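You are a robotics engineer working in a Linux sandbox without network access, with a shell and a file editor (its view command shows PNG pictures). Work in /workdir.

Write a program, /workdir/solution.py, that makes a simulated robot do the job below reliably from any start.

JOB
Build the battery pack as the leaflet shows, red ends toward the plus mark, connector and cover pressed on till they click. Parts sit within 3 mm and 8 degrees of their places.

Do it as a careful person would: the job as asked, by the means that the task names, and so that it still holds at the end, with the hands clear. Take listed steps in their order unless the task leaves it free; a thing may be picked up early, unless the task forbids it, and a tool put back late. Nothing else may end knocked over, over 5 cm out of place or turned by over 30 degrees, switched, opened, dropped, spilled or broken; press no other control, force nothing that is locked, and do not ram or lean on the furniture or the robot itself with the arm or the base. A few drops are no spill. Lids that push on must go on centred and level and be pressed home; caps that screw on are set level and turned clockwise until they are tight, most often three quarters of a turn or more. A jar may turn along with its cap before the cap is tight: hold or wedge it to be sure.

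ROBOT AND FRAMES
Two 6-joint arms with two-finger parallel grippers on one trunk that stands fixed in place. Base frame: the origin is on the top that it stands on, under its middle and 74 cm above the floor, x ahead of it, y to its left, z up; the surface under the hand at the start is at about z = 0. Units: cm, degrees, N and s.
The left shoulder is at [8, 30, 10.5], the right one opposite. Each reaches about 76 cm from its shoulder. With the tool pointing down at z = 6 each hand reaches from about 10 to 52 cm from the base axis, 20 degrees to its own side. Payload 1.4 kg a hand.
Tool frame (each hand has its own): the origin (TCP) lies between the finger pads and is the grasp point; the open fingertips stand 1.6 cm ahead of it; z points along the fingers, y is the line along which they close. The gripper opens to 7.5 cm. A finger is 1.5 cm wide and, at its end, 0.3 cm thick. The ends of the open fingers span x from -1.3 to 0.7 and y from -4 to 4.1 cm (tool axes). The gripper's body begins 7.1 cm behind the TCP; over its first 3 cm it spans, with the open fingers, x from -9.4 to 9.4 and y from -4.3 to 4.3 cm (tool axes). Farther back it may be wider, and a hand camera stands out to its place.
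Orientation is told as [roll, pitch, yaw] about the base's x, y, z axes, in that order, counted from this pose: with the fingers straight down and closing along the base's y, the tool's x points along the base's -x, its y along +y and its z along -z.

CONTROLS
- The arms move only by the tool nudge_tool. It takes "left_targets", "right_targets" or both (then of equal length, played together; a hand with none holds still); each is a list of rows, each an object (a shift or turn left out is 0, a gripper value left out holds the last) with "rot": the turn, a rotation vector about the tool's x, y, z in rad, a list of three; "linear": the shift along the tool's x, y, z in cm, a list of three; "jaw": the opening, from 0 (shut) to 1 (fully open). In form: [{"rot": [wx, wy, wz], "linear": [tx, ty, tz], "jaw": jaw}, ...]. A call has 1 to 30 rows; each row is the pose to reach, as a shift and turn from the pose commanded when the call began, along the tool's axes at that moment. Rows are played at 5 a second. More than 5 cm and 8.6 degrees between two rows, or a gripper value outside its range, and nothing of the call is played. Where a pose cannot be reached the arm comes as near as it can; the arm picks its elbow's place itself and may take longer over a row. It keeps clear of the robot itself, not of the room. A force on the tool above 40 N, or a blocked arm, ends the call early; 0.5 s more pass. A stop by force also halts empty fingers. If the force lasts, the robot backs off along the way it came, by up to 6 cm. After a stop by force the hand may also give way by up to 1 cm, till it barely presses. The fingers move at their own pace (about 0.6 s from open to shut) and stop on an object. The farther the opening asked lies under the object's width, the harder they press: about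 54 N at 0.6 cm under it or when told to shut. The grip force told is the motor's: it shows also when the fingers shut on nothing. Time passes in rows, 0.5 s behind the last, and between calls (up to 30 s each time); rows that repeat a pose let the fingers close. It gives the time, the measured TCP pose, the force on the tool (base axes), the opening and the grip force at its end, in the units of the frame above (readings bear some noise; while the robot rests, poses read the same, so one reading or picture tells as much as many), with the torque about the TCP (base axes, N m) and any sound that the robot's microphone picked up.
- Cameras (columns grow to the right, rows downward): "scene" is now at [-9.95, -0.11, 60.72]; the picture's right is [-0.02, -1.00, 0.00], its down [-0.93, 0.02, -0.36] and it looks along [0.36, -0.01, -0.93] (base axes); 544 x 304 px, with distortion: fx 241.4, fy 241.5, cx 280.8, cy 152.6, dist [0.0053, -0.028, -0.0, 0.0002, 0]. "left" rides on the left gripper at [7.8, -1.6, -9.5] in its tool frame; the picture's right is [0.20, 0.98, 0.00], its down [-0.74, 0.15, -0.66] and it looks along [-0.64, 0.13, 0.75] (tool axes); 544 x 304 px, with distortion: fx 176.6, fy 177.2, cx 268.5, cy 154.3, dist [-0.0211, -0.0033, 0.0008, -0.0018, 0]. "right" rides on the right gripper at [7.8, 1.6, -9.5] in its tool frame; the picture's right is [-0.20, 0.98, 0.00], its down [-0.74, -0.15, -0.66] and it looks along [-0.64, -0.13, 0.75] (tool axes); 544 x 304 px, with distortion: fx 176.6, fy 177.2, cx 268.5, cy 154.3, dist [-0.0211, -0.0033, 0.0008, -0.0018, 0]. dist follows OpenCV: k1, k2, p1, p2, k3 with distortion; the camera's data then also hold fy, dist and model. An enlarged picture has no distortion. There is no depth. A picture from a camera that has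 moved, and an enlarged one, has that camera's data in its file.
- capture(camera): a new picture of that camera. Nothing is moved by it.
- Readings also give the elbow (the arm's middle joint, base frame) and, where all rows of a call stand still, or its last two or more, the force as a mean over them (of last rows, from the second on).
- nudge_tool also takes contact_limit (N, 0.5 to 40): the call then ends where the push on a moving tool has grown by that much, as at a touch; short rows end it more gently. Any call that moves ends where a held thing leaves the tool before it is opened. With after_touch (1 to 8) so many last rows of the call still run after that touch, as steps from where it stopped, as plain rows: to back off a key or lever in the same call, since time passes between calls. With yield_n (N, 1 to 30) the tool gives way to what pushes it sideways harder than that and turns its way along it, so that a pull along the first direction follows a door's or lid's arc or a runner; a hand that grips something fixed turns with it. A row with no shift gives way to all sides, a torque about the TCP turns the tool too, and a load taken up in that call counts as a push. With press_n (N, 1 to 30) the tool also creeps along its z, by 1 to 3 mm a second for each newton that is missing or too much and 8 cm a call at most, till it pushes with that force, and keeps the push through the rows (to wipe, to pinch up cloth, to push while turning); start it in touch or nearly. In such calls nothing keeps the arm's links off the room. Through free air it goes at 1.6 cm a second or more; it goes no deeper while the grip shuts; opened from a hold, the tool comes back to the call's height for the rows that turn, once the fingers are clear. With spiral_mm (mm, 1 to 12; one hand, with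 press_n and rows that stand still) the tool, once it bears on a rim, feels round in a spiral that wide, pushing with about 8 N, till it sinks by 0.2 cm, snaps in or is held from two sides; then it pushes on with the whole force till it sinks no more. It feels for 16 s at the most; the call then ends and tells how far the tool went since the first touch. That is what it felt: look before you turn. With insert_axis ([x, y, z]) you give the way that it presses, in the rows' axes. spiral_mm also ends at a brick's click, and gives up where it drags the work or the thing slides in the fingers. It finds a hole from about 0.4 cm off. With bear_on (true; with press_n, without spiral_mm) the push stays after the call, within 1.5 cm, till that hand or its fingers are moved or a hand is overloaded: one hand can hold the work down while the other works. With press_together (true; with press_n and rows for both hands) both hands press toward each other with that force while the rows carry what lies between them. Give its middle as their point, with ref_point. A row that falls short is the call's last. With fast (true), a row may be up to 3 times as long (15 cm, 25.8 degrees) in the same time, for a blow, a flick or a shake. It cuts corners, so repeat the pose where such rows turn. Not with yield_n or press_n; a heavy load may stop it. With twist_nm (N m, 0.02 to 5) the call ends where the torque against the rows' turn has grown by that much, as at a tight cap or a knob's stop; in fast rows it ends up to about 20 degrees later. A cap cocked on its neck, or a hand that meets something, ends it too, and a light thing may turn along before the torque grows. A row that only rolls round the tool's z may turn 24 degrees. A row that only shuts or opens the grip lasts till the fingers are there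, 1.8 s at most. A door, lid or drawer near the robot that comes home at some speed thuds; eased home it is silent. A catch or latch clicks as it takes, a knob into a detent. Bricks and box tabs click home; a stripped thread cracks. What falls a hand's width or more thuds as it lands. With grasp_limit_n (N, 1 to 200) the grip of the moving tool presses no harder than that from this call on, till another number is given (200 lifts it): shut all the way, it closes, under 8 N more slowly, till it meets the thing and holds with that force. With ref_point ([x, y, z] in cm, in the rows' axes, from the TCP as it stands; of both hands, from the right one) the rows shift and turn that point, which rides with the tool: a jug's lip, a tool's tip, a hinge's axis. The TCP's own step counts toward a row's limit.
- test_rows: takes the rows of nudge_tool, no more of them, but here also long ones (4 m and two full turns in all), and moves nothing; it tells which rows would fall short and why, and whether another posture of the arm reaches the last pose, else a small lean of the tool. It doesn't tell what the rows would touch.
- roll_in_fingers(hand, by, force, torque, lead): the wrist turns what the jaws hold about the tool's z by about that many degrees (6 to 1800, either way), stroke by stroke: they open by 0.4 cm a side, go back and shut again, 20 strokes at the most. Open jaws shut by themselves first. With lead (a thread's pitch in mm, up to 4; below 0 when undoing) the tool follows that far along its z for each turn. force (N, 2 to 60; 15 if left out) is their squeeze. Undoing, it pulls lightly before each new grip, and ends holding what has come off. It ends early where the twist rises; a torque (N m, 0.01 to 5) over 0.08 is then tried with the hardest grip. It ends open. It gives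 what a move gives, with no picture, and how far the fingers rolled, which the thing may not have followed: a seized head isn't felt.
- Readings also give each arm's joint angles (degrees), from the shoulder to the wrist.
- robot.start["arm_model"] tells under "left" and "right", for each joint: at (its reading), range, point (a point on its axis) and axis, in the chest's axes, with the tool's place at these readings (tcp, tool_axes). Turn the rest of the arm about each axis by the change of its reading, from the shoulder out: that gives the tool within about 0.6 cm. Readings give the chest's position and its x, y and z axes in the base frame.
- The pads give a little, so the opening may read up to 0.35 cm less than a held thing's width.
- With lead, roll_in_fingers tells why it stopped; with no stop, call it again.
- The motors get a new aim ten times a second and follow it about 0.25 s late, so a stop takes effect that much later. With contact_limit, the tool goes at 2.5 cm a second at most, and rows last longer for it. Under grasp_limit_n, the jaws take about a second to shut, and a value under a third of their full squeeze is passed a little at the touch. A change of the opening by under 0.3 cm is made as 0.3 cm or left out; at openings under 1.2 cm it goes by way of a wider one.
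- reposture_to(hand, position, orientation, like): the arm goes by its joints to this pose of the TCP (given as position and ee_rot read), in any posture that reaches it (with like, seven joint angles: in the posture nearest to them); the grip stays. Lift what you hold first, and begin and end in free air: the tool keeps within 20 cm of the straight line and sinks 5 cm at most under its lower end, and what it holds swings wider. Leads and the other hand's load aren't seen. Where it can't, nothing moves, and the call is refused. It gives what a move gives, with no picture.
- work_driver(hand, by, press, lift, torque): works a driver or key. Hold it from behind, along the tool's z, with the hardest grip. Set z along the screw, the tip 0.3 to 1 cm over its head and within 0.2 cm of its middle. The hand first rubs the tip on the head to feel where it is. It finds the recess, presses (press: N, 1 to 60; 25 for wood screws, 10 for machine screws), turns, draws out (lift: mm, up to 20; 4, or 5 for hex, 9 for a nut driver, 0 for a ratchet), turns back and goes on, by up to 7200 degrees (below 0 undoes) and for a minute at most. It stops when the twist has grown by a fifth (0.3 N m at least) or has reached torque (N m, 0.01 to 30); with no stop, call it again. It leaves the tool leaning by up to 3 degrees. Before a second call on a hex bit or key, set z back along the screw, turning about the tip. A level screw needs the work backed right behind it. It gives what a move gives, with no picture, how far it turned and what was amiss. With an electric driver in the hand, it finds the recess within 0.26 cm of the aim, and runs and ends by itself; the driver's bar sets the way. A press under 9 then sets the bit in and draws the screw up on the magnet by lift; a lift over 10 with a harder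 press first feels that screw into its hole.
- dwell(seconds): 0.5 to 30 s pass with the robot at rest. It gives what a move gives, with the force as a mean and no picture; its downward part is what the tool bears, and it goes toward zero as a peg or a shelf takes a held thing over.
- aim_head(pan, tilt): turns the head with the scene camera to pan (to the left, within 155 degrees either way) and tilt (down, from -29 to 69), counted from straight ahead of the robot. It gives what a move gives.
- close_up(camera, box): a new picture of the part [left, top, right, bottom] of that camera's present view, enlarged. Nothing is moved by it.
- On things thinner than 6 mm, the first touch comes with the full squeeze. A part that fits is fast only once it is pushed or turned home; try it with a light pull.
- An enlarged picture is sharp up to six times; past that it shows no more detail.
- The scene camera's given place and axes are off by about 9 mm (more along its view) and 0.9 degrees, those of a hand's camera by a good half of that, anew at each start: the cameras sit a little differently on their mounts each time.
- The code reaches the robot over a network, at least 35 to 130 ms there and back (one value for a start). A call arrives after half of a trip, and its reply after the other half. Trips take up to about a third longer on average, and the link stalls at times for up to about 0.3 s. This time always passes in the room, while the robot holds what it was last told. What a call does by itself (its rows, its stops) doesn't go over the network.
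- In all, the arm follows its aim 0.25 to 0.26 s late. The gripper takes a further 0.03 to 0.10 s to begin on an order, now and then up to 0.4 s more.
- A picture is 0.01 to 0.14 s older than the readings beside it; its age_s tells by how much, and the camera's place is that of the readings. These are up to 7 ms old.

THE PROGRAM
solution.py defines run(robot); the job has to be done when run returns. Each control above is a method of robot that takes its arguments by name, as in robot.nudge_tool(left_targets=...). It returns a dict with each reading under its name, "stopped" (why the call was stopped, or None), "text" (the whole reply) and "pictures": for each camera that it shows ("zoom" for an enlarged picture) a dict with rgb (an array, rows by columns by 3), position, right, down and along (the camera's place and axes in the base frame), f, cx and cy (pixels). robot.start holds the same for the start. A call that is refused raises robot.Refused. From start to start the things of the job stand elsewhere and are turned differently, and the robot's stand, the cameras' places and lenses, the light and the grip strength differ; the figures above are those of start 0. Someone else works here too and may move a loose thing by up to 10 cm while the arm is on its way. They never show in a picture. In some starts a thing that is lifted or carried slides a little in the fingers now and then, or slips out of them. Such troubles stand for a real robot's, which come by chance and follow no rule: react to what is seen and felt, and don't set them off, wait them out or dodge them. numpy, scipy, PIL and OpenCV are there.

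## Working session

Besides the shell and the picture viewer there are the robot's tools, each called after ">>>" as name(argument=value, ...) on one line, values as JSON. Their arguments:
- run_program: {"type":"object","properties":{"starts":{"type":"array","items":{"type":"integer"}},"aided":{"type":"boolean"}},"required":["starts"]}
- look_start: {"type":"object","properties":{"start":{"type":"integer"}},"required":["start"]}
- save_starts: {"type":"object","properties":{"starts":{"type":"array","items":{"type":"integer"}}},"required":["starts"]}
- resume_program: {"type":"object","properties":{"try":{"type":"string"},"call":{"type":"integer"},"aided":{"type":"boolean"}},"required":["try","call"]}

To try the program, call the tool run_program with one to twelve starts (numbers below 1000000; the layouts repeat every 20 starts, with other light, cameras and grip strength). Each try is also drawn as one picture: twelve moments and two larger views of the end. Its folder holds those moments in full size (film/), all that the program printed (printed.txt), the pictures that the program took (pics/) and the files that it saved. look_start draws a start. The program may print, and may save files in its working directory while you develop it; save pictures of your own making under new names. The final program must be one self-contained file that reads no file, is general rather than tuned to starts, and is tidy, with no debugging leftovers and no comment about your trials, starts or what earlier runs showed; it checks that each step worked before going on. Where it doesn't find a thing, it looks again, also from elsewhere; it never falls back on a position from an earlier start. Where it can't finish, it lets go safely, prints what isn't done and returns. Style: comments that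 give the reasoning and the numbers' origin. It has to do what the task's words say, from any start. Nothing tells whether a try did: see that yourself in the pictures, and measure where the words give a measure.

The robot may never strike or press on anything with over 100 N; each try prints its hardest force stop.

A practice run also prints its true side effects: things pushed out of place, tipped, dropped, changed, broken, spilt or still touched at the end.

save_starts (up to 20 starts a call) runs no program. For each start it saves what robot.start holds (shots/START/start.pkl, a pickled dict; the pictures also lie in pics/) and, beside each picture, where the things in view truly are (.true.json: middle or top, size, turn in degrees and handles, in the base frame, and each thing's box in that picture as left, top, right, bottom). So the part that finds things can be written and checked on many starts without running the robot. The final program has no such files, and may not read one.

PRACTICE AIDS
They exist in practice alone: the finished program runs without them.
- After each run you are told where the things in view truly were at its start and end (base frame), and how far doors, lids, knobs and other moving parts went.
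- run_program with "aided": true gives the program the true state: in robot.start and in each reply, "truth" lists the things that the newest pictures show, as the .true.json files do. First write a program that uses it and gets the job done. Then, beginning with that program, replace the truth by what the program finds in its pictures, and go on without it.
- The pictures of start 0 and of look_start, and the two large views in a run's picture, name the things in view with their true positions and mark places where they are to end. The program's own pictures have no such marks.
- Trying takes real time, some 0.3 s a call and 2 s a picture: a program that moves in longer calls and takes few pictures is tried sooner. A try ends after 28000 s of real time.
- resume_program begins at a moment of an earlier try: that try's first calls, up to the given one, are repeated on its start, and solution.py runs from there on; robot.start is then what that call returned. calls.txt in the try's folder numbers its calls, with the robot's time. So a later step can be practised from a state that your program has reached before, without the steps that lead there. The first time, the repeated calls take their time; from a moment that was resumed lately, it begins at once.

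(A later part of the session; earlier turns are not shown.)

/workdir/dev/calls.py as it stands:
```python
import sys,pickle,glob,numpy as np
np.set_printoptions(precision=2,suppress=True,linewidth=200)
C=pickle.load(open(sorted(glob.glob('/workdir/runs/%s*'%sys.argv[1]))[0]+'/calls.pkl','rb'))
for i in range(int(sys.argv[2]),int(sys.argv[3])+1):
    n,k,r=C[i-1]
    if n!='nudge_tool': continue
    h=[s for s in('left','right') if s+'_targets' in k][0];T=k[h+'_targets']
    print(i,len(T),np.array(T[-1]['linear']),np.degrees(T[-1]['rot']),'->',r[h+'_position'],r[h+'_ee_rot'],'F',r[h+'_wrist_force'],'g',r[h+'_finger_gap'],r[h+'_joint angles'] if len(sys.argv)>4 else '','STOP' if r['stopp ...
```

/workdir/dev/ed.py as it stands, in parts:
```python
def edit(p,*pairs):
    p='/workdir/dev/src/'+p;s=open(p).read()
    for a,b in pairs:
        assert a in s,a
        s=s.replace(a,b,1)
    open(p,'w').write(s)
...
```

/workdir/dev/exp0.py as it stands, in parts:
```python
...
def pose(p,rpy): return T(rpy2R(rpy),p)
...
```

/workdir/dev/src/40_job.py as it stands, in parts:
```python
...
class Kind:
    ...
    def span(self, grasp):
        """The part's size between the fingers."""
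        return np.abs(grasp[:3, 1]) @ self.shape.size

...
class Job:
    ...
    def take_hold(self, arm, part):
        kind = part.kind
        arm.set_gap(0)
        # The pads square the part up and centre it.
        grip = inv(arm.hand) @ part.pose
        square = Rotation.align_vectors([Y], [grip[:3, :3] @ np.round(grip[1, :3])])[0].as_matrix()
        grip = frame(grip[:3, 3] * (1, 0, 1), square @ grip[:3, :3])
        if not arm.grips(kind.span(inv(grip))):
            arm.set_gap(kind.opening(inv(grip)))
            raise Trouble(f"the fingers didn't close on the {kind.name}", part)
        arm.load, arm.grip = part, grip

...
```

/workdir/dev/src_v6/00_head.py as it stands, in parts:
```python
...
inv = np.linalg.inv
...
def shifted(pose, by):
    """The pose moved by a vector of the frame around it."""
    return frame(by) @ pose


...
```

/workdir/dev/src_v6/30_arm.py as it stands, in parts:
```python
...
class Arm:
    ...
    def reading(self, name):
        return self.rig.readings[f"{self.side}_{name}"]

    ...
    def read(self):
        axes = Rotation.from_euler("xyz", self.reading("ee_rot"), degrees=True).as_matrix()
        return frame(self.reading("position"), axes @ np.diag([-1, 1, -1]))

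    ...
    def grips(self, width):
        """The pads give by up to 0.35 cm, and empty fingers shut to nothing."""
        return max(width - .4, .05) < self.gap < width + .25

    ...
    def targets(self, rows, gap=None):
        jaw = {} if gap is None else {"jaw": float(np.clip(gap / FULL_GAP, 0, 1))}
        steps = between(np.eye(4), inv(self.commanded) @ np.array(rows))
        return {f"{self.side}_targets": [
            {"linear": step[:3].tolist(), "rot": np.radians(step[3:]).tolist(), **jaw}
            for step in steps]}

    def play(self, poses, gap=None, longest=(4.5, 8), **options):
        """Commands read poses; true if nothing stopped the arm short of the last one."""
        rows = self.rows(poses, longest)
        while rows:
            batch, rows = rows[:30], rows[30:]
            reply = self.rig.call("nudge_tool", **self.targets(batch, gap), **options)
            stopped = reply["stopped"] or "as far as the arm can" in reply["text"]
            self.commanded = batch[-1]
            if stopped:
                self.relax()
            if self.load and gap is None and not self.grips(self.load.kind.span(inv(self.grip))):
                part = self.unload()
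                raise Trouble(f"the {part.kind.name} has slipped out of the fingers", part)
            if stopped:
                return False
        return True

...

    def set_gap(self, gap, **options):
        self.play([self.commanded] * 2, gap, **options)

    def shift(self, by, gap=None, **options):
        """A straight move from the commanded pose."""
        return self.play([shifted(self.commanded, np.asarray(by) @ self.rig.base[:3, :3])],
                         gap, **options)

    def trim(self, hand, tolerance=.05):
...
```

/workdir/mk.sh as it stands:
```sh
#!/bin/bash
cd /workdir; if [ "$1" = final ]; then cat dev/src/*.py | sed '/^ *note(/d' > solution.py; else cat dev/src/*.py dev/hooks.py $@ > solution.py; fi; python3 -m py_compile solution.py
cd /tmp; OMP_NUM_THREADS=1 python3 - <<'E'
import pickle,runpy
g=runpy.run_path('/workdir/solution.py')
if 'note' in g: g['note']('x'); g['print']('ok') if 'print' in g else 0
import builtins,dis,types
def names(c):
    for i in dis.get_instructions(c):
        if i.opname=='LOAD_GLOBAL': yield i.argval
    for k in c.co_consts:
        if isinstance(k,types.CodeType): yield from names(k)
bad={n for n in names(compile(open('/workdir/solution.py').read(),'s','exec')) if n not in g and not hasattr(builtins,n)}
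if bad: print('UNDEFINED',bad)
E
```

```bash
cd /workdir; python3 - <<'E'
exec(open('/workdir/dev/ed.py').read())
edit('30_arm.py',
("def play(self, poses, gap=None, longest=(4.5, 8), **options):","def play(self, poses, gap=None, longest=(4.5, 8)):"),
("**self.targets(batch, gap), **options)","**self.targets(batch, gap))"),
("""    def set_gap(self, gap, **options):
        self.play([self.commanded] * 2, gap, **options)

    def shift(self, by, gap=None, **options):
        \"\"\"A straight move from the commanded pose.\"\"\"
        return self.play([shifted(self.commanded, np.asarray(by) @ self.rig.base[:3, :3])],
                         gap, **options)
""","""    def set_gap(self, gap):
        \"\"\"A stop by force halts the fingers as well, so then they are told again.\"\"\"
        for _ in range(3):
            if self.play([self.commanded] * 2, gap):
                return

    def shift(self, by, **options):
        \"\"\"A straight move from the commanded pose.\"\"\"
        return self.play([shifted(self.commanded, by @ self.rig.base[:3, :3])], **options)
"""))
edit('40_job.py',
("""        if not arm.grips(kind.span(inv(grip))):
""","""        # Shut on a part, the fingers press with about 54 N.
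        if not arm.grips(kind.span(inv(grip))) or arm.reading("grasp_force") < 20:
"""))
E
grep -n "\.shift(" dev/src/*.py dev/drop.py | cut -c1-170; cat dev/drop.py
```

```text
dev/src/40_job.py:277:        arm.shift(-2.4 * Z, longest=(.4, 8))
dev/src/40_job.py:484:        arm.shift(max(SAFE + .2 - points[:, 2].min(), 0) * Z, longest=(1.2, 8))
dev/src/40_job.py:505:        if not arm.shift((level - .7 - arm.tips[:, 2].min()) * Z, longest=(.4, 8)):
dev/src/40_job.py:589:            arm.shift(-down * Z, longest=(.25, 8))
dev/src/40_job.py:603:            arm.shift(max(depth + .6 - between(pose, arm.hand @ arm.grip)[2], .5) * Z)
dev/src/40_job.py:654:            arm.shift(-.7 * Z - drift, longest=(.25, 8))
dev/src/40_job.py:688:        arm.shift(-1.6 * Z, longest=(.25, 8))
dev/src/40_job.py:793:        arm.shift(-(over + .5 * (kind is not kind.upright)) * part.pose[:3, 2], longest=(.4, 8))
# induced drops: my own hand opens at a chosen phase, once for a seat
TROUBLES=45
_DROP=dict(done=set(),phase=None,n=0,last=0,trouble=0); _PHASES=globals().get('_PHASES',('lift','mid','mid','end','trim','trim'))
_REPEAT=globals().get('_REPEAT',1)
_WHICH=globals().get('_WHICH',None)
_pl=Job.plan
def _pp(self,*a,**k):
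    r=_pl(self,*a,**k); D=_DROP; D['job']=self
    if 'rng' not in D: D['rng']=np.random.default_rng(int(abs(self.rig.base[0,3])*1e4)+globals().get('_SEED',0))
    key=(len(self.open),sum(k[0]==len(self.open) for k in D['done'])%_REPEAT); D['phase']=None
    if key not in D['done'] and (not _WHICH or any(w in r[1].kind.name for w in _WHICH)) and (r[1].kind is not CELL or D['rng'].random()<.6 or D['done'].add(key)):
        D['phase']=D['rng'].choice(_PHASES); D['key']=key
    return r
Job.plan=_pp
_c2=Rig.call
def _cc(self,name,**k):
    D=_DROP
    if name=='nudge_tool' and D['phase']:
        arm=[a for a in self.arms if a.load and a.side+'_targets' in k]
        names=[f.name for f in traceback.extract_stack()]
        rows=k[arm[0].side+'_targets'] if arm else None
        at=None
        if arm and 'jaw' not in rows[0]:
            if D['phase']=='lift' and 'rise' in names: at=min(1,len(rows)-1)
            if D['phase']=='mid' and 'swing' in names: at=int(D['rng'].integers(len(rows)))
            if D['phase']=='end' and 'swing' in names and len(rows)<30: at=len(rows)-1
            if D['phase']=='trim' and 'trim' in names: at=len(rows)-1
        if at is not None:
            note('DROP',arm[0].load.kind.name,D['phase'],at,len(rows)); D['done'].add(D['key']); D['phase']=None; D['trouble']=D['fh']=0
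            rows=rows[:min(at+1,28)]; rows[-1]={**rows[-1],'jaw':min(1,(arm[0].gap+1.2)/7.5)}; rows+=[rows[-1]]*2
            r=_c2(self,name,**{**k,arm[0].side+'_targets':rows[-30:]}); r=dict(r); r['stopped']='dropped'; return r
    return _c2(self,name,**k)
Rig.call=_cc
_fh=Job.retrieve
def _rt(self):
    D=_DROP
    if len(self.open)!=D['last']: D['last']=len(self.open);D['trouble']=0
    D['trouble']+=1
    if D['trouble']>4: raise RuntimeError('stuck')
    _fh(self)
Job.retrieve=_rt
_frh=Job.free_hands
def _f2(self):
    D=_DROP; D['fh']=D.get('fh',0)+1 if D.get('fhk')==len(self.open) else 0; D['fhk']=len(self.open)
    if D['fh']>12: raise RuntimeError('stuck2')
    _frh(self)
Job.free_hands=_f2
_print=print
def print(*a,**k):
    if not str(a[0]).startswith('Trouble'): _print(*a,**k)
```

```bash
cd /workdir; ./mk.sh
```

```text
(no output)
```

>>> run_program(starts=[2000,3000,3003,3004,3005,3007,3009,3010,3011,3013,3014,3017], aided=true)

```text
start 2000: the program ran to its end; ended at 989 s after 577 calls; force stops 0; side effects: none; picture: runs/052_start2000/film.png
truly, at the start (base frame, cm): battery cell middle [15.9, 22.5, 1.5], turned 90.0 degrees; battery cell middle [15.9, 17.9, 1.5], turned 90.0 degrees; battery cell middle [15.9, 13.3, 1.5], turned 90.0 degrees; battery cell middle [15.9, 8.7, 1.5], turned 90.0 degrees; battery cell middle [15.9, 4.1, 1.5], turned 90.0 degrees; battery cell middle [15.4, -2.8, 1.4], turned 92.0 degrees; blue contact plate middle [15.9, -16.9, 1.4], turned -90.0 degrees; white contact plate middle [15.9, -6.5, 1.4], turned -90.0 degrees; white contact plate middle [15.9, -22.1, 1.4], turned -90.0 degrees; red contact plate middle [15.9, -11.7, 1.4], turned -90.0 degrees; protection board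 middle [0.6, -16.3, 0.9], turned 78.0 degrees; battery connector middle [36.0, -4.7, 0.8], turned -18.0 degrees; battery cover middle [38.2, 11.1, 0.6], turned -87.0 degrees; lid hinge middle [28.9, 36.0, 1.4], turned 0.0 degrees; lid hinge middle [28.9, 41.0, 1.4], turned 0.0 degrees; flat battery middle [37.4, 46.0, 1.3], turned -90.0 degrees
truly, at the end (base frame, cm): battery connector middle [28.3, -12.3, 2.0], turned -91.0 degrees; battery cover middle [28.3, 0.0, 2.8], turned -90.0 degrees; processor middle [21.4, 51.8, 1.0], turned 0.0 degrees; radio card middle [21.4, 45.0, 1.0], turned -90.0 degrees; speaker middle [28.9, 52.5, 1.4], turned -90.0 degrees; memory stick middle [14.6, 39.8, 1.0], turned -90.0 degrees; speaker middle [28.9, 47.3, 1.4], turned -90.0 degrees; port board middle [21.4, 38.5, 1.3], turned -90.0 degrees; lid hinge middle [28.9, 41.0, 1.4], turned 0.0 degrees; coin cell middle [21.4, 33.0, 1.0], turned -90.0 degrees; lid hinge middle [28.9, 36.0, 1.4], turned 0.0 degrees; flat battery middle [37.4, 46.0, 1.3], turned -90.0 degrees; leaflet middle [54.3, 74.0, 13.3], turned -90.0 degrees
Trouble: the arm was stopped on its way.
Trouble: the hand was stopped on its way down.
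Trouble: the arm was stopped on its way.
Trouble: the hand was stopped on its way down.
The pack is built.

start 3000: the program ran to its end; ended at 722 s after 477 calls; force stops 0; side effects: none; picture: runs/052_start3000/film.png
truly, at the start (base frame, cm): battery cell middle [15.9, 22.5, 1.5], turned 90.0 degrees; battery cell middle [15.9, 17.9, 1.5], turned 90.0 degrees; battery cell middle [15.9, 13.3, 1.5], turned 90.0 degrees; battery cell middle [15.9, 8.7, 1.5], turned 90.0 degrees; battery cell middle [15.9, 4.1, 1.5], turned 90.0 degrees; battery cell middle [15.4, -2.8, 1.4], turned 92.0 degrees; blue contact plate middle [15.9, -16.9, 1.4], turned -90.0 degrees; white contact plate middle [15.9, -6.5, 1.4], turned -90.0 degrees; white contact plate middle [15.9, -22.1, 1.4], turned -90.0 degrees; red contact plate middle [15.9, -11.7, 1.4], turned -90.0 degrees; protection board middle [0.6, -16.3, 0.9], turned 78.0 degrees; battery connector middle [36.0, -4.7, 0.8], turned -18.0 degrees; battery cover middle [38.2, 11.1, 0.6], turned -87.0 degrees; lid hinge middle [28.9, 36.0, 1.4], turned 0.0 degrees; lid hinge middle [28.9, 41.0, 1.4], turned 0.0 degrees; flat battery middle [37.4, 46.0, 1.3], turned -90.0 degrees
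truly, at the end (base frame, cm): battery connector middle [28.3, -12.3, 2.0], turned -90.0 degrees; battery cover middle [28.3, 0.0, 2.8], turned -90.0 degrees; processor middle [21.4, 51.8, 1.0], turned 0.0 degrees; radio card middle [21.4, 45.0, 1.0], turned -90.0 degrees; speaker middle [28.9, 52.5, 1.4], turned -90.0 degrees; memory stick middle [14.6, 39.8, 1.0], turned -90.0 degrees; speaker middle [28.9, 47.3, 1.4], turned -90.0 degrees; port board middle [21.4, 38.5, 1.3], turned -90.0 degrees; lid hinge middle [28.9, 41.0, 1.4], turned 0.0 degrees; coin cell middle [21.4, 33.0, 1.0], turned -90.0 degrees; lid hinge middle [28.9, 36.0, 1.4], turned 0.0 degrees; flat battery middle [37.4, 46.0, 1.3], turned -90.0 degrees; leaflet middle [54.3, 74.0, 13.3], turned -90.0 degrees
The pack is built.

start 3003: the program ran to its end; ended at 668 s after 472 calls; force stops 0; side effects: none; picture: runs/052_start3003/film.png
truly, at the start (base frame, cm): battery cell middle [25.9, 22.5, 1.5], turned 90.0 degrees; battery cell middle [25.9, 17.9, 1.5], turned 90.0 degrees; battery cell middle [25.9, 13.3, 1.5], turned 90.0 degrees; battery cell middle [25.9, 8.7, 1.5], turned 90.0 degrees; battery cell middle [25.9, 4.1, 1.5], turned 90.0 degrees; battery cell middle [25.9, -0.5, 1.5], turned 90.0 degrees; blue contact plate middle [25.9, -16.9, 1.4], turned -90.0 degrees; white contact plate middle [25.9, -6.5, 1.4], turned -90.0 degrees; white contact plate middle [25.9, -22.1, 1.4], turned -90.0 degrees; red contact plate middle [25.9, -11.7, 1.4], turned -90.0 degrees; protection board middle [36.6, -27.7, 0.9], turned -44.0 degrees; battery connector middle [35.3, -18.3, 0.8], turned 131.0 degrees; battery cover middle [47.6, 3.3, 0.6],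 turned -91.0 degrees; lid hinge middle [38.9, 36.0, 1.4], turned 0.0 degrees; coin cell middle [31.4, 33.0, 1.0], turned -90.0 degrees; lid hinge middle [38.9, 41.0, 1.4], turned 0.0 degrees
truly, at the end (base frame, cm): battery connector middle [38.3, -12.3, 2.0], turned 89.0 degrees; battery cover middle [38.3, 0.0, 2.8], turned -90.0 degrees; memory stick middle [24.6, 50.0, 1.0], turned -90.0 degrees; memory stick middle [24.6, 39.8, 1.0], turned -90.0 degrees; processor middle [31.4, 51.8, 1.0], turned 0.0 degrees; radio card middle [31.4, 45.0, 1.0], turned -90.0 degrees; port board middle [31.4, 38.5, 1.3], turned -90.0 degrees; speaker middle [38.9, 52.5, 1.4], turned -90.0 degrees; speaker middle [38.9, 47.3, 1.4], turned -90.0 degrees; coin cell middle [31.4, 33.0, 1.0], turned -90.0 degrees; lid hinge middle [38.9, 41.0, 1.4], turned 0.0 degrees; lid hinge middle [38.9, 36.0, 1.4], turned 0.0 degrees; flat battery middle [47.4, 46.0, 1.3], turned -90.0 degrees
The pack is built.

start 3004: the program ran to its end; ended at 716 s after 518 calls; force stops 0; side effects: none; picture: runs/052_start3004/film.png
truly, at the start (base frame, cm): battery cell middle [25.9, 22.5, 1.5], turned 90.0 degrees; battery cell middle [25.9, 17.9, 1.5], turned 90.0 degrees; battery cell middle [25.9, 13.3, 1.5], turned 90.0 degrees; battery cell middle [25.9, 8.7, 1.5], turned 90.0 degrees; battery cell middle [25.9, 4.1, 1.5], turned 90.0 degrees; battery cell middle [26.0, -2.7, 1.4], turned 91.0 degrees; blue contact plate middle [25.9, -16.9, 1.4], turned -90.0 degrees; white contact plate middle [25.9, -22.1, 1.4], turned -90.0 degrees; red contact plate middle [25.9, -11.7, 1.4], turned -90.0 degrees; protection board middle [30.1, -30.4, 0.9],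 turned -137.0 degrees; battery connector middle [43.8, -20.3, 0.8], turned 152.0 degrees; battery cover middle [47.7, 15.3, 0.6], turned -85.0 degrees; lid hinge middle [38.9, 36.0, 1.4], turned 0.0 degrees; coin cell middle [31.4, 33.0, 1.0], turned -90.0 degrees; lid hinge middle [38.9, 41.0, 1.4], turned 0.0 degrees; port board middle [31.4, 38.5, 1.3], turned -90.0 degrees
truly, at the end (base frame, cm): battery connector middle [38.3, -12.3, 2.0], turned 89.0 degrees; battery cover middle [38.3, 0.0, 2.8], turned -90.0 degrees; memory stick middle [24.6, 50.0, 1.0], turned -90.0 degrees; memory stick middle [24.6, 39.8, 1.0], turned -90.0 degrees; processor middle [31.4, 51.8, 1.0], turned 0.0 degrees; radio card middle [31.4, 45.0, 1.0], turned -90.0 degrees; port board middle [31.4, 38.5, 1.3], turned -90.0 degrees; speaker middle [38.9, 52.5, 1.4], turned -90.0 degrees; speaker middle [38.9, 47.3, 1.4], turned -90.0 degrees; coin cell middle [31.4, 33.0, 1.0], turned -90.0 degrees; lid hinge middle [38.9, 41.0, 1.4], turned 0.0 degrees; lid hinge middle [38.9, 36.0, 1.4], turned 0.0 degrees; flat battery middle [47.4, 46.0, 1.3], turned -90.0 degrees
The pack is built.

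start 3005: the program ran to its end; ended at 683 s after 470 calls; force stops 0; side effects: none; picture: runs/052_start3005/film.png
truly, at the start (base frame, cm): battery cell middle [25.9, 27.5, 1.5], turned 90.0 degrees; battery cell middle [25.9, 22.9, 1.5], turned 90.0 degrees; battery cell middle [25.9, 18.3, 1.5], turned 90.0 degrees; battery cell middle [25.9, 13.7, 1.5], turned 90.0 degrees; battery cell middle [25.9, 9.1, 1.5], turned 90.0 degrees; battery cell middle [25.5, 4.5, 1.5], turned 90.0 degrees; blue contact plate middle [25.9, -11.9, 1.4], turned -90.0 degrees; white contact plate middle [25.9, -17.1, 1.4], turned -90.0 degrees; red contact plate middle [25.9, -6.7, 1.4], turned -90.0 degrees; protection board middle [42.7, -18.4, 0.9], turned 102.0 degrees; battery connector middle [35.9, -18.4, 0.8], turned -87.0 degrees; battery cover middle [47.6, 18.2, 0.6], turned -85.0 degrees; lid hinge middle [38.9, 41.0, 1.4], turned 0.0 degrees; coin cell middle [31.4, 38.0, 1.0], turned -90.0 degrees; port board middle [31.4, 43.5, 1.3], turned -90.0 degrees; lid hinge middle [38.9, 46.0, 1.4], turned 0.0 degrees
truly, at the end (base frame, cm): battery connector middle [38.3, -7.3, 2.0], turned -91.0 degrees; battery cover middle [38.3, 5.0, 2.8], turned -90.0 degrees; memory stick middle [24.6, 55.0, 1.0], turned -90.0 degrees; memory stick middle [24.6, 44.8, 1.0], turned -90.0 degrees; radio card middle [31.4, 50.0, 1.0], turned -90.0 degrees; processor middle [31.4, 56.8, 1.0], turned 0.0 degrees; port board middle [31.4, 43.5, 1.3], turned -90.0 degrees; coin cell middle [31.4, 38.0, 1.0], turned -90.0 degrees; speaker middle [38.9, 52.3, 1.4], turned -90.0 degrees; lid hinge middle [38.9, 46.0, 1.4], turned 0.0 degrees; speaker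 middle [38.9, 57.5, 1.4], turned -90.0 degrees; lid hinge middle [38.9, 41.0, 1.4], turned 0.0 degrees; flat battery middle [47.4, 51.0, 1.3], turned -90.0 degrees
The pack is built.

start 3007: the program ran to its end; ended at 661 s after 455 calls; force stops 0; side effects: none; picture: runs/052_start3007/film.png
truly, at the start (base frame, cm): battery cell middle [25.9, 12.5, 1.5], turned 90.0 degrees; battery cell middle [25.9, 7.9, 1.5], turned 90.0 degrees; battery cell middle [25.9, 3.3, 1.5], turned 90.0 degrees; battery cell middle [25.9, -1.3, 1.5], turned 90.0 degrees; battery cell middle [25.9, -5.9, 1.5], turned 90.0 degrees; battery cell middle [25.9, -10.5, 1.5], turned 90.0 degrees; blue contact plate middle [25.9, -26.9, 1.4], turned -90.0 degrees; white contact plate middle [25.9, -16.5, 1.4], turned -90.0 degrees; white contact plate middle [25.9, -32.1, 1.4], turned -90.0 degrees; red contact plate middle [25.9, -21.7, 1.4], turned -90.0 degrees; protection board middle [40.0, -38.7, 0.9], turned 41.0 degrees; battery connector middle [17.6, -11.9, 0.8], turned -51.0 degrees; battery cover middle [46.9, 5.7, 0.6], turned -80.0 degrees; lid hinge middle [38.9, 31.0, 1.4], turned 0.0 degrees; lid hinge middle [38.9, 26.0, 1.4], turned 0.0 degrees; speaker middle [38.9, 37.3, 1.4], turned -90.0 degrees
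truly, at the end (base frame, cm): battery connector middle [38.3, -22.3, 2.0], turned -90.0 degrees; battery cover middle [38.3, -10.0, 2.8], turned -90.0 degrees; memory stick middle [24.6, 40.0, 1.0], turned -90.0 degrees; processor middle [31.4, 41.8, 1.0], turned 0.0 degrees; radio card middle [31.4, 35.0, 1.0], turned -90.0 degrees; memory stick middle [24.6, 29.8, 1.0], turned -90.0 degrees; speaker middle [38.9, 42.5, 1.4], turned -90.0 degrees; speaker middle [38.9, 37.3, 1.4], turned -90.0 degrees; port board middle [31.4, 28.5, 1.3], turned -90.0 degrees; lid hinge middle [38.9, 31.0, 1.4], turned 0.0 degrees; coin cell middle [31.4, 23.0, 1.0], turned -90.0 degrees; lid hinge middle [38.9, 26.0, 1.4], turned 0.0 degrees; flat battery middle [47.4, 36.0, 1.3], turned -90.0 degrees
The pack is built.

start 3009: the program ran to its end; ended at 658 s after 458 calls; force stops 0; side effects: none; picture: runs/052_start3009/film.png
truly, at the start (base frame, cm): battery cell middle [25.9, 22.5, 1.5], turned 90.0 degrees; battery cell middle [25.9, 17.9, 1.5], turned 90.0 degrees; battery cell middle [25.9, 13.3, 1.5], turned 90.0 degrees; battery cell middle [25.9, 8.7, 1.5], turned 90.0 degrees; battery cell middle [25.9, 4.1, 1.5], turned 90.0 degrees; battery cell middle [26.1, -2.3, 1.4], turned 95.0 degrees; blue contact plate middle [25.9, -16.9, 1.4], turned -90.0 degrees; white contact plate middle [25.9, -6.5, 1.4], turned -90.0 degrees; white contact plate middle [25.9, -22.1, 1.4], turned -90.0 degrees; red contact plate middle [25.9, -11.7, 1.4], turned -90.0 degrees; protection board middle [31.4, -34.9, 0.9], turned -164.0 degrees; battery connector middle [22.3, -29.6, 0.8], turned 121.0 degrees; battery cover middle [48.5, 12.8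, 0.6], turned -85.0 degrees; lid hinge middle [38.9, 36.0, 1.4], turned 0.0 degrees; coin cell middle [31.4, 33.0, 1.0], turned -90.0 degrees; lid hinge middle [38.9, 41.0, 1.4], turned 0.0 degrees
truly, at the end (base frame, cm): battery connector middle [38.3, -12.3, 2.0], turned 89.0 degrees; battery cover middle [38.3, 0.0, 2.8], turned -90.0 degrees; memory stick middle [24.6, 50.0, 1.0], turned -90.0 degrees; memory stick middle [24.6, 39.8, 1.0], turned -90.0 degrees; processor middle [31.4, 51.8, 1.0], turned 0.0 degrees; radio card middle [31.4, 45.0, 1.0], turned -90.0 degrees; port board middle [31.4, 38.5, 1.3], turned -90.0 degrees; speaker middle [38.9, 52.5, 1.4], turned -90.0 degrees; speaker middle [38.9, 47.3, 1.4], turned -90.0 degrees; coin cell middle [31.4, 33.0, 1.0], turned -90.0 degrees; lid hinge middle [38.9, 41.0, 1.4], turned 0.0 degrees; lid hinge middle [38.9, 36.0, 1.4], turned 0.0 degrees; flat battery middle [47.4, 46.0, 1.3], turned -90.0 degrees
The pack is built.

start 3010: the program ran to its end; ended at 635 s after 446 calls; force stops 0; side effects: none; picture: runs/052_start3010/film.png
truly, at the start (base frame, cm): battery cell middle [20.9, 17.5, 1.5], turned 90.0 degrees; battery cell middle [20.9, 12.9, 1.5], turned 90.0 degrees; battery cell middle [21.3, 8.3, 1.5], turned 90.0 degrees; battery cell middle [20.9, 3.7, 1.5], turned 90.0 degrees; battery cell middle [20.9, -0.9, 1.5], turned 90.0 degrees; battery cell middle [20.9, -5.5, 1.5], turned 90.0 degrees; blue contact plate middle [20.9, -21.9, 1.4], turned -90.0 degrees; white contact plate middle [20.9, -11.5, 1.4], turned -90.0 degrees; white contact plate middle [20.9, -27.1, 1.4], turned -90.0 degrees; red contact plate middle [20.9, -16.7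, 1.4], turned -90.0 degrees; protection board middle [34.1, -25.4, 0.9], turned 1.0 degrees; battery connector middle [26.9, -33.5, 0.8], turned -146.0 degrees; battery cover middle [42.2, 6.8, 0.6], turned -86.0 degrees; lid hinge middle [33.9, 31.0, 1.4], turned 0.0 degrees; lid hinge middle [33.9, 36.0, 1.4], turned 0.0 degrees; flat battery middle [42.4, 41.0, 1.3], turned -90.0 degrees
truly, at the end (base frame, cm): battery connector middle [33.3, -17.3, 2.0], turned -90.0 degrees; battery cover middle [33.3, -5.0, 2.8], turned -90.0 degrees; memory stick middle [19.6, 45.0, 1.0], turned -90.0 degrees; processor middle [26.4, 46.8, 1.0], turned 0.0 degrees; radio card middle [26.4, 40.0, 1.0], turned -90.0 degrees; memory stick middle [19.6, 34.8, 1.0], turned -90.0 degrees; speaker middle [33.9, 47.5, 1.4], turned -90.0 degrees; speaker middle [33.9, 42.3, 1.4], turned -90.0 degrees; port board middle [26.4, 33.5, 1.3], turned -90.0 degrees; lid hinge middle [33.9, 36.0, 1.4], turned 0.0 degrees; coin cell middle [26.4, 28.0, 1.0], turned -90.0 degrees; lid hinge middle [33.9, 31.0, 1.4], turned 0.0 degrees; flat battery middle [42.4, 41.0, 1.3], turned -90.0 degrees
The pack is built.

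start 3011: the program ran to its end; ended at 673 s after 475 calls; force stops 0; side effects: none; picture: runs/052_start3011/film.png
truly, at the start (base frame, cm): battery cell middle [20.9, 22.5, 1.5], turned 90.0 degrees; battery cell middle [20.9, 17.9, 1.5], turned 90.0 degrees; battery cell middle [20.9, 13.3, 1.5], turned 90.0 degrees; battery cell middle [20.9, 8.7, 1.5], turned 90.0 degrees; battery cell middle [20.9, 4.1, 1.5], turned 90.0 degrees; battery cell middle [20.9, -0.5, 1.5], turned 90.0 degrees; blue contact plate middle [20.9, -16.9, 1.4], turned -90.0 degrees; white contact plate middle [20.9, -22.1, 1.4], turned -90.0 degrees; red contact plate middle [20.9, -11.7, 1.4], turned -90.0 degrees; protection board middle [36.1, -25.2, 0.9], turned -128.0 degrees; battery connector middle [27.6, -33.5, 0.8], turned -140.0 degrees; battery cover middle [42.9, 9.9, 0.6], turned -93.0 degrees; lid hinge middle [33.9, 36.0, 1.4], turned 0.0 degrees; lid hinge middle [33.9, 41.0, 1.4], turned 0.0 degrees; coin cell middle [26.4, 33.0, 1.0], turned -90.0 degrees; port board middle [26.4, 38.5, 1.3], turned -90.0 degrees
truly, at the end (base frame, cm): battery connector middle [33.3, -12.3, 2.0], turned -90.0 degrees; battery cover middle [33.3, 0.0, 2.8], turned -90.0 degrees; memory stick middle [19.6, 50.0, 1.0], turned -90.0 degrees; processor middle [26.4, 51.8, 1.0], turned 0.0 degrees; radio card middle [26.4, 45.0, 1.0], turned -90.0 degrees; memory stick middle [19.6, 39.8, 1.0], turned -90.0 degrees; port board middle [26.4, 38.5, 1.3], turned -90.0 degrees; speaker middle [33.9, 52.5, 1.4], turned -90.0 degrees; speaker middle [33.9, 47.3, 1.4], turned -90.0 degrees; lid hinge middle [33.9, 41.0, 1.4], turned 0.0 degrees; coin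 cell middle [26.4, 33.0, 1.0], turned -90.0 degrees; lid hinge middle [33.9, 36.0, 1.4], turned 0.0 degrees; flat battery middle [42.4, 46.0, 1.3], turned -90.0 degrees
The pack is built.

start 3013: the program ran to its end; ended at 732 s after 509 calls; force stops 0; side effects: none; picture: runs/052_start3013/film.png
truly, at the start (base frame, cm): battery cell middle [25.9, 27.5, 1.5], turned 90.0 degrees; battery cell middle [25.9, 22.9, 1.5], turned 90.0 degrees; battery cell middle [25.9, 18.3, 1.5], turned 90.0 degrees; battery cell middle [25.9, 13.7, 1.5], turned 90.0 degrees; battery cell middle [25.9, 9.1, 1.5], turned 90.0 degrees; battery cell middle [25.6, 2.6, 1.4], turned 86.0 degrees; blue contact plate middle [25.9, -11.9, 1.4], turned -90.0 degrees; white contact plate middle [25.9, -17.1, 1.4], turned -90.0 degrees; red contact plate middle [25.9, -6.7, 1.4], turned -90.0 degrees; protection board middle [36.4, -21.8, 0.9], turned -100.0 degrees; battery connector middle [26.9, -28.6, 0.8], turned 124.0 degrees; battery cover middle [48.3, 15.2, 0.6], turned -89.0 degrees; lid hinge middle [38.9, 41.0, 1.4], turned 0.0 degrees; coin cell middle [31.4, 38.0, 1.0], turned -90.0 degrees; port board middle [31.4, 43.5, 1.3], turned -90.0 degrees; lid hinge middle [38.9, 46.0, 1.4], turned 0.0 degrees
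truly, at the end (base frame, cm): battery cell middle [39.1, 5.0, 2.1], turned 0.0 degrees; battery connector middle [38.3, -7.3, 2.0], turned 90.0 degrees; battery cover middle [38.3, 5.0, 2.8], turned -90.0 degrees; memory stick middle [24.6, 55.0, 1.0], turned -90.0 degrees; memory stick middle [24.6, 44.8, 1.0], turned -90.0 degrees; radio card middle [31.4, 50.0, 1.0], turned -90.0 degrees; processor middle [31.4, 56.8, 1.0], turned 0.0 degrees; port board middle [31.4, 43.5, 1.3], turned -90.0 degrees; coin cell middle [31.4, 38.0, 1.0], turned -90.0 degrees; speaker middle [38.9, 52.3, 1.4], turned -90.0 degrees; lid hinge middle [38.9, 46.0, 1.4], turned 0.0 degrees; speaker middle [38.9, 57.5, 1.4], turned -90.0 degrees; lid hinge middle [38.9, 41.0, 1.4], turned 0.0 degrees; flat battery middle [47.4, 51.0, 1.3], turned -90.0 degrees
The pack is built.

start 3014: the program ran to its end; ended at 671 s after 473 calls; force stops 0; side effects: none; picture: runs/052_start3014/film.png
truly, at the start (base frame, cm): battery cell middle [20.9, 17.5, 1.5], turned 90.0 degrees; battery cell middle [20.9, 12.9, 1.5], turned 90.0 degrees; battery cell middle [20.9, 8.3, 1.5], turned 90.0 degrees; battery cell middle [20.9, 3.7, 1.5], turned 90.0 degrees; battery cell middle [20.9, -0.9, 1.5], turned 90.0 degrees; battery cell middle [20.9, -5.5, 1.5], turned 90.0 degrees; blue contact plate middle [20.9, -21.9, 1.4], turned -90.0 degrees; white contact plate middle [20.9, -11.5, 1.4], turned -90.0 degrees; white contact plate middle [20.9, -27.1, 1.4], turned -90.0 degrees; red contact plate middle [20.9, -16.7, 1.4], turned -90.0 degrees; protection board middle [23.0, -37.6, 0.9], turned 90.0 degrees; battery connector middle [33.6, -24.5, 0.8],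 turned 101.0 degrees; battery cover middle [41.2, 12.6, 0.6], turned -90.0 degrees; lid hinge middle [33.9, 31.0, 1.4], turned 0.0 degrees; lid hinge middle [33.9, 36.0, 1.4], turned 0.0 degrees; flat battery middle [42.4, 41.0, 1.3], turned -90.0 degrees
truly, at the end (base frame, cm): battery connector middle [33.3, -17.3, 2.0], turned 90.0 degrees; battery cover middle [33.3, -5.0, 2.8], turned -90.0 degrees; memory stick middle [19.6, 45.0, 1.0], turned -90.0 degrees; processor middle [26.4, 46.8, 1.0], turned 0.0 degrees; radio card middle [26.4, 40.0, 1.0], turned -90.0 degrees; memory stick middle [19.6, 34.8, 1.0], turned -90.0 degrees; speaker middle [33.9, 47.5, 1.4], turned -90.0 degrees; speaker middle [33.9, 42.3, 1.4], turned -90.0 degrees; port board middle [26.4, 33.5, 1.3], turned -90.0 degrees; lid hinge middle [33.9, 36.0, 1.4], turned 0.0 degrees; coin cell middle [26.4, 28.0, 1.0], turned -90.0 degrees; lid hinge middle [33.9, 31.0, 1.4], turned 0.0 degrees; flat battery middle [42.4, 41.0, 1.3], turned -90.0 degrees
The pack is built.

start 3017: the program ran to its end; ended at 658 s after 459 calls; force stops 0; side effects: none; picture: runs/052_start3017/film.png
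truly, at the start (base frame, cm): battery cell middle [25.9, 22.5, 1.5], turned 90.0 degrees; battery cell middle [25.9, 17.9, 1.5], turned 90.0 degrees; battery cell middle [25.9, 13.3, 1.5], turned 90.0 degrees; battery cell middle [25.9, 8.7, 1.5], turned 90.0 degrees; battery cell middle [25.8, 4.1, 1.5], turned 90.0 degrees; battery cell middle [26.3, -2.8, 1.4], turned 92.0 degrees; blue contact plate middle [25.9, -16.9, 1.4], turned -90.0 degrees; white contact plate middle [25.9, -6.5, 1.4], turned -90.0 degrees; white contact plate middle [25.9, -22.1, 1.4], turned -90.0 degrees; red contact plate middle [25.9, -11.7, 1.4], turned -90.0 degrees; protection board middle [43.9, -25.7, 0.9], turned -87.0 degrees; battery connector middle [34.0, -18.7, 0.8], turned -13.0 degrees; battery cover middle [48.5, 13.1, 0.6], turned -88.0 degrees; lid hinge middle [38.9, 36.0, 1.4], turned 0.0 degrees; coin cell middle [31.4, 33.0, 1.0], turned -90.0 degrees; lid hinge middle [38.9, 41.0, 1.4], turned 0.0 degrees
truly, at the end (base frame, cm): battery connector middle [38.3, -12.3, 2.0], turned -90.0 degrees; battery cover middle [38.3, 0.0, 2.8], turned -90.0 degrees; memory stick middle [24.6, 50.0, 1.0], turned -90.0 degrees; processor middle [31.4, 51.8, 1.0], turned 0.0 degrees; memory stick middle [24.6, 39.8, 1.0], turned -90.0 degrees; radio card middle [31.4, 45.0, 1.0], turned -90.0 degrees; port board middle [31.4, 38.5, 1.3], turned -90.0 degrees; speaker middle [38.9, 52.5, 1.4], turned -90.0 degrees; speaker middle [38.9, 47.3, 1.4], turned -90.0 degrees; coin cell middle [31.4, 33.0, 1.0], turned -90.0 degrees; lid hinge middle [38.9, 41.0, 1.4], turned 0.0 degrees; lid hinge middle [38.9, 36.0, 1.4], turned 0.0 degrees; flat battery middle [47.4,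 46.0, 1.3], turned -90.0 degrees
The pack is built.
```

```bash
cd /workdir; grep -E "TROUBLE|\] plan|  ! " runs/052_start2000/notes.txt | head -24 | cut -c1-260; grep -E "TROUBLE|\] plan|  ! " runs/052_start3000/notes.txt | head -3 | cut -c1-260;  grep -E "TROUBLE|\] plan|  ! " runs/051_start1020/notes.txt | head -3 | cut -c1-260
```

```text
[58] plan right board [-27.66 -16.18   0.9 ] grasp [ 1.88 -0.    1.8 ] [ 0.14 -0.   -0.99] seat [2.4 0.  2.1]
[60]    ! nudge_tool right hand out of reach, approached as far as the arm can: row 7 (row 7: the arm would meet the robot's body; short by 0.7 cm and 1.0 degrees)
[61] TROUBLE the arm was stopped on its way
[76] plan left board [-27.66 -16.18   0.9 ] grasp [0.73 0.   1.79] [-0.28  0.   -0.96] seat [2.4 0.  2.1]
[85]    ! nudge_tool left hand out of reach, approached as far as the arm can: row 8 (row 8: the arm would meet the robot's body; short by 0.5 cm and 0.0 degrees)
[86] TROUBLE the hand was stopped on its way down
[101] plan right board [-27.66 -16.18   0.9 ] grasp [ 1.88 -0.    1.8 ] [ 0.14 -0.   -0.99] seat [2.4 0.  2.1]
[103]    ! nudge_tool right hand out of reach, approached as far as the arm can: row 17 (row 17: the arm would meet the robot's body; short by 0.8 cm and 1.0 degrees)
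[103] TROUBLE the arm was stopped on its way
[118] plan left board [-27.66 -16.18   0.9 ] grasp [-1.45  0.    1.74] [-0.42  0.   -0.91] seat [2.4 0.  2.1]
[121] plan right board [-25.94  -8.33   0.9 ] grasp [-5.02  0.    1.8 ] [ 0.14 -0.   -0.99] seat [2.4 0.  2.1]
[126] plan left board [-27.65 -15.99   0.9 ] grasp [0.52 0.   1.8 ] [-0.14  0.   -0.99] seat [2.4 0.  2.1]
[137]    ! nudge_tool left hand out of reach, approached as far as the arm can: row 8 (row 8: the arm would meet the robot's body; short by 0.4 cm and 0.0 degrees)
[138] TROUBLE the hand was stopped on its way down
[153] plan right board [-27.66 -16.18   0.9 ] grasp [ 3.77 -0.    1.79] [ 0.28 -0.   -0.96] seat [2.4 0.  2.1]
[189] plan right blue plate [-12.32 -16.85   1.4 ] grasp [-0.07  0.    1.88] [-0.14  0.   -0.99] seat [-0.36 10.65  2.1 ]
[223] plan right white plate [-12.69  -6.35   1.4 ] grasp [0.3  0.   1.78] [ 0.  0. -1.] seat [-0.36 -3.55  2.1 ]
[249] plan right white plate [-12.34 -22.1    1.4 ] grasp [-1.    0.    1.99] [ 0.42  0.   -0.91] seat [-0.36  3.55  2.1 ]
[275] plan right red plate [-12.31 -11.6    1.4 ] grasp [-0.3   0.    1.78] [ 0.  0. -1.] seat [ -0.36 -10.65   2.1 ]
[300] plan right cell [-12.36   8.72   1.41] grasp [0.3  0.   1.29] [ 0.  0. -1.] seat [0.73 0.   2.1 ]
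[328] plan right cell [-12.36   4.12   1.41] grasp [0.3  0.   1.29] [ 0.  0. -1.] seat [-1.47  0.    2.1 ]
[361] plan right cell [-12.8   -2.71   1.41] grasp [0.3  0.   1.29] [ 0.  0. -1.] seat [ 0.73 -7.1   2.1 ]
[385] plan right cell [-12.37  13.27   1.41] grasp [0.52 0.   1.31] [-0.14  0.   -0.99] seat [-1.47 -7.1   2.1 ]
[410] plan left cell [-12.29  17.79   1.41] grasp [-1.2  0.   1.5] [ 0.42  0.   -0.91] seat [0.73 7.1  2.1 ]
[56] plan right board [-27.47 -16.47   0.9 ] grasp [-3.77  0.    1.79] [-0.28  0.   -0.96] seat [2.4 0.  2.1]
[75]    ! nudge_tool the right upper arm leant on something, up to 11 N
[90] plan right blue plate [-12.27 -16.95   1.4 ] grasp [-0.07  0.    1.88] [-0.14  0.   -0.99] seat [-0.36 10.65  2.1 ]
[56] plan right board [-27.65 -16.33   0.9 ] grasp [-1.88  0.    1.8 ] [-0.14  0.   -0.99] seat [2.4 0.  2.1]
[99] plan right blue plate [-12.42 -16.9    1.4 ] grasp [-0.07  0.    1.88] [-0.14  0.   -0.99] seat [-0.36 10.65  2.1 ]
[131] plan right white plate [-12.41  -6.56   1.4 ] grasp [-0.3   0.    1.78] [ 0.  0. -1.] seat [-0.36 -3.55  2.1 ]
```

View /workdir/runs/052_start2000/film.png

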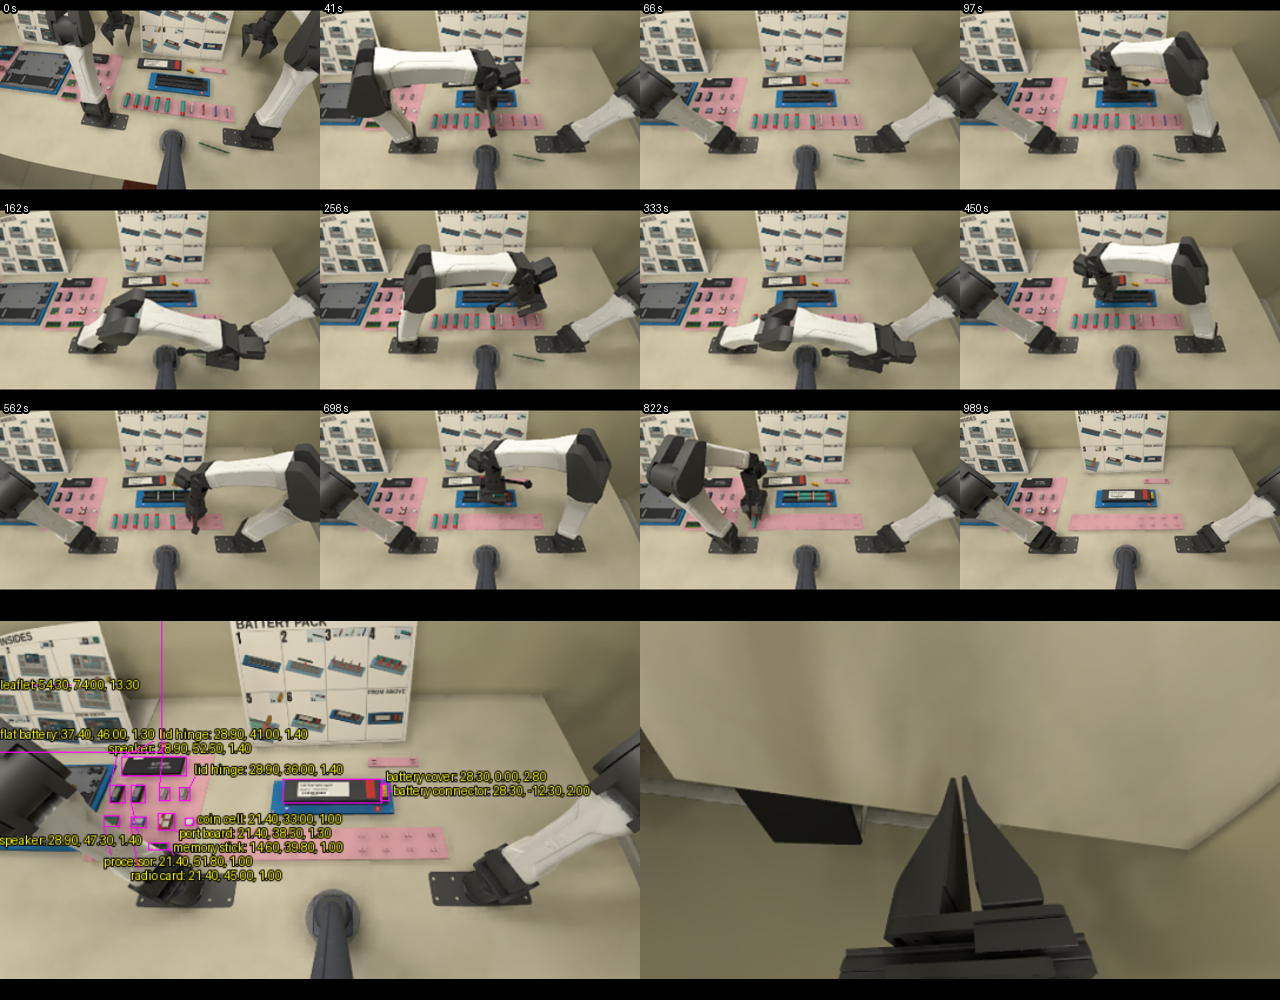

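```bash
cd /workdir; grep -H -E "leant|rammed|struck|thud|scrap" runs/04[89]_start*/notes.txt runs/05*_start*/notes.txt | cut -c6-200; echo; cat runs/04[89]_start*/notes.txt runs/05*_start*/notes.txt | grep "  ! " | sed -E 's/^\[[0-9]+\] +! //; s/[0-9.]+/N/g' | cut -c1-150 | sort | uniq -c | sort -rn | head -20; python3 dev/calls.py 052_start3000 56 82 j
```

```text
050_start1020/notes.txt:[223]    ! nudge_tool the left forearm leant on something, up to 7 N
052_start3000/notes.txt:[75]    ! nudge_tool the right upper arm leant on something, up to 11 N

    314 nudge_tool stops so far: N, the hardest at N N
    118 nudge_tool heard: snap
     30 reposture_to stops so far: N, the hardest at N N
     11 nudge_tool right hand out of reach, approached as far as the arm can: row N (row N: the arm would meet the robot's body; short by N cm and N degrees)
     11 nudge_tool left hand out of reach, approached as far as the arm can: row N (row N: the arm would meet the robot's body; short by N cm and N degrees)
      3 nudge_tool right hand out of reach, approached as far as the arm can: row N (row N: the arm can't take that pose from this posture; short by N cm and 
      2 nudge_tool heard: snap | stops so far: N, the hardest at N N
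      1 nudge_tool the right upper arm leant on something, up to N N
      1 nudge_tool the left forearm leant on something, up to N N
      1 nudge_tool stops so far: N, the hardest at N N | stopped in row N (right hand): the force on the tool passed its limit at N N (the readings are from a
      1 nudge_tool stopped in row N (right hand): the held thing left the tool; the commanded pose is now the measured one
      1 aim_head stops so far: N, the hardest at N N
56 4 [ 0.   -0.06 -3.6 ] [-0. -0. -0.] -> [29.16, 0.17, 6.2] [-0.7, 0.3, 90.0] F [-0.7, -0.1, -1.4] g 0.0 [56.5, 33.2, 0.0, 76.0, 70.7, 90.8, -33.5] 
57 30 [15.85 28.85 -5.88] [-0.9   0.07 10.29] -> [0.34, -15.58, 12.01] [0.2, -0.1, 80.0] F [2.3, 0.2, -0.3] g 7.18 [104.5, -17.4, 0.0, 120.4, 76.9, 89.9, 24.6] 
58 7 [-3.59 -0.7   4.34] [  0.36 -16.6    0.96] -> [1.53, -12.18, 7.78] [0.0, -16.4, 78.8] F [-0.3, 1.1, 1.2] g 7.18 [104.7, -24.7, 0.0, 133.8, 56.0, 97.0, 24.9] 
60 2 [-0.38  0.08  0.09] [ 0.24 -0.12  0.82] -> [1.55, -11.84, 7.7] [-0.1, -16.8, 78.1] F [0.4, -0.1, -0.2] g 2.66 [104.7, -24.3, 0.0, 133.8, 55.4, 97.5, 25.6] 
61 6 [0.99 0.02 3.32] [ 0.  0. -0.] -> [1.47, -11.76, 4.32] [0.0, -17.0, 78.0] F [-0.2, -0.4, -0.2] g 2.66 [104.8, -22.7, 0.0, 140.6, 46.8, 97.5, 25.8] 
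62 2 [ 0.02 -0.07  0.08] [0.16 0.19 0.06] -> [1.51, -11.85, 4.22] [-0.1, -16.8, 78.0] F [-1.1, 0.8, 0.2] g 2.66 [104.8, -22.7, 0.0, 141.0, 46.7, 97.5, 25.7] 
63 2 [-0.06 -0.03  0.03] [0.09 0.05 0.06] -> [1.63, -11.86, 3.99] [-0.4, -16.3, 77.9] F [0.4, 0.6, -0.4] g 2.66 [104.5, -21.9, 0.0, 140.9, 46.6, 97.6, 25.7] 
64 2 [-0.09  0.05 -0.13] [-0.14 -0.3  -0.01] -> [1.62, -11.82, 4.02] [-0.4, -16.3, 77.8] F [0.1, -0.5, -0.6] g 2.66 [104.5, -21.9, 0.0, 140.8, 46.6, 97.6, 25.7] 
65 2 [-0.06  0.04 -0.11] [-0.16 -0.3  -0.08] -> [1.54, -11.74, 4.18] [-0.2, -16.5, 77.9] F [0.3, -0.2, -1.7] g 2.66 [104.6, -22.1, 0.0, 140.6, 46.7, 97.6, 25.7] 
67 8 [0.86 0.01 2.8 ] [0. 0. 0.] -> [1.47, -11.55, 2.02] [-0.1, -17.0, 77.9] F [0.3, -2.0, 8.9] g 2.66 [104.6, -20.2, 0.0, 144.7, 40.3, 97.6, 25.7] 
69 3 [-0.1  -0.14 -1.14] [ 0.11  0.27 -0.02] -> [1.51, -11.88, 3.01] [-0.2, -16.7, 78.0] F [0.1, 0.0, -1.1] g 2.66 [104.8, -21.6, 0.0, 143.2, 43.6, 97.6, 25.9] 
70 2 [-0.08 -0.02 -0.07] [ 0.02 -0.02  0.06] -> [1.5, -11.87, 3.04] [-0.2, -16.7, 78.0] F [0.7, -0.3, -1.2] g 2.66 [104.8, -21.6, 0.0, 143.1, 43.7, 97.6, 25.9] 
71 2 [-0.07 -0.03 -0.05] [ 0.02 -0.02  0.06] -> [1.56, -11.87, 3.05] [-0.2, -16.7, 77.9] F [-0.2, 0.4, -0.2] g 2.66 [104.7, -21.6, 0.0, 143.1, 43.7, 97.6, 25.8] 
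72 2 [ 0.  0. -0.] [ 0. -0.  0.] -> [1.55, -11.73, 3.27] [-0.2, -16.7, 77.9] F [0.5, -1.0, -0.3] g 0.38 [104.6, -21.5, 0.0, 142.5, 44.1, 97.6, 25.8] 
74 4 [-1.36 -0.02 -4.52] [ 0. -0.  0.] -> [1.67, -11.73, 7.85] [-0.3, -16.5, 77.9] F [-0.2, -1.7, -1.7] g 0.37 [104.3, -23.7, 0.0, 133.1, 55.8, 97.5, 25.4] 
75 30 [-11.71 -21.67   0.01] [ -2.48   7.79 -11.24] -> [25.07, -5.6, 11.42] [-0.1, -8.7, 89.0] F [0.6, 1.5, 1.4] g 0.38 [54.0, 9.4, 0.0, 96.0, 67.5, 85.1, -34.8] 
76 7 [-8.97 -5.47  5.25] [ 0.18 -6.64 -0.65] -> [30.71, 4.07, 7.79] [-0.6, -15.1, 90.0] F [-2.0, -2.1, -0.8] g 0.38 [54.2, 29.6, 0.0, 76.9, 60.7, 81.7, -34.8] 
78 4 [0.23 0.05 2.08] [-0.16  0.01  0.03] -> [30.85, 4.52, 5.9] [-0.9, -15.6, 90.1] F [0.9, 0.7, 1.0] g 0.38 [54.4, 30.7, 0.0, 79.7, 56.3, 81.7, -34.6] 
79 2 [0.01 0.06 0.19] [-0.29  0.05  0.08] -> [30.82, 4.56, 5.69] [-0.7, -15.6, 90.1] F [0.7, -0.5, 0.4] g 0.38 [54.3, 30.9, 0.0, 79.9, 56.1, 81.5, -34.6] 
81 2 [-0.03  0.13  0.04] [-0.17  0.   -0.01] -> [30.72, 4.61, 5.6] [-0.5, -15.6, 90.1] F [3.4, 4.0, 0.1] g 0.38 [54.4, 30.8, 0.0, 80.1, 56.0, 81.4, -34.6] 
82 2 [-0.01  0.06 -0.03] [-0.03  0.   -0.01] -> [30.68, 4.6, 5.55] [-0.3, -15.6, 90.1] F [0.3, -0.5, -0.1] g 0.38 [54.4, 30.9, 0.0, 80.1, 56.1, 81.2, -34.6] 
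```

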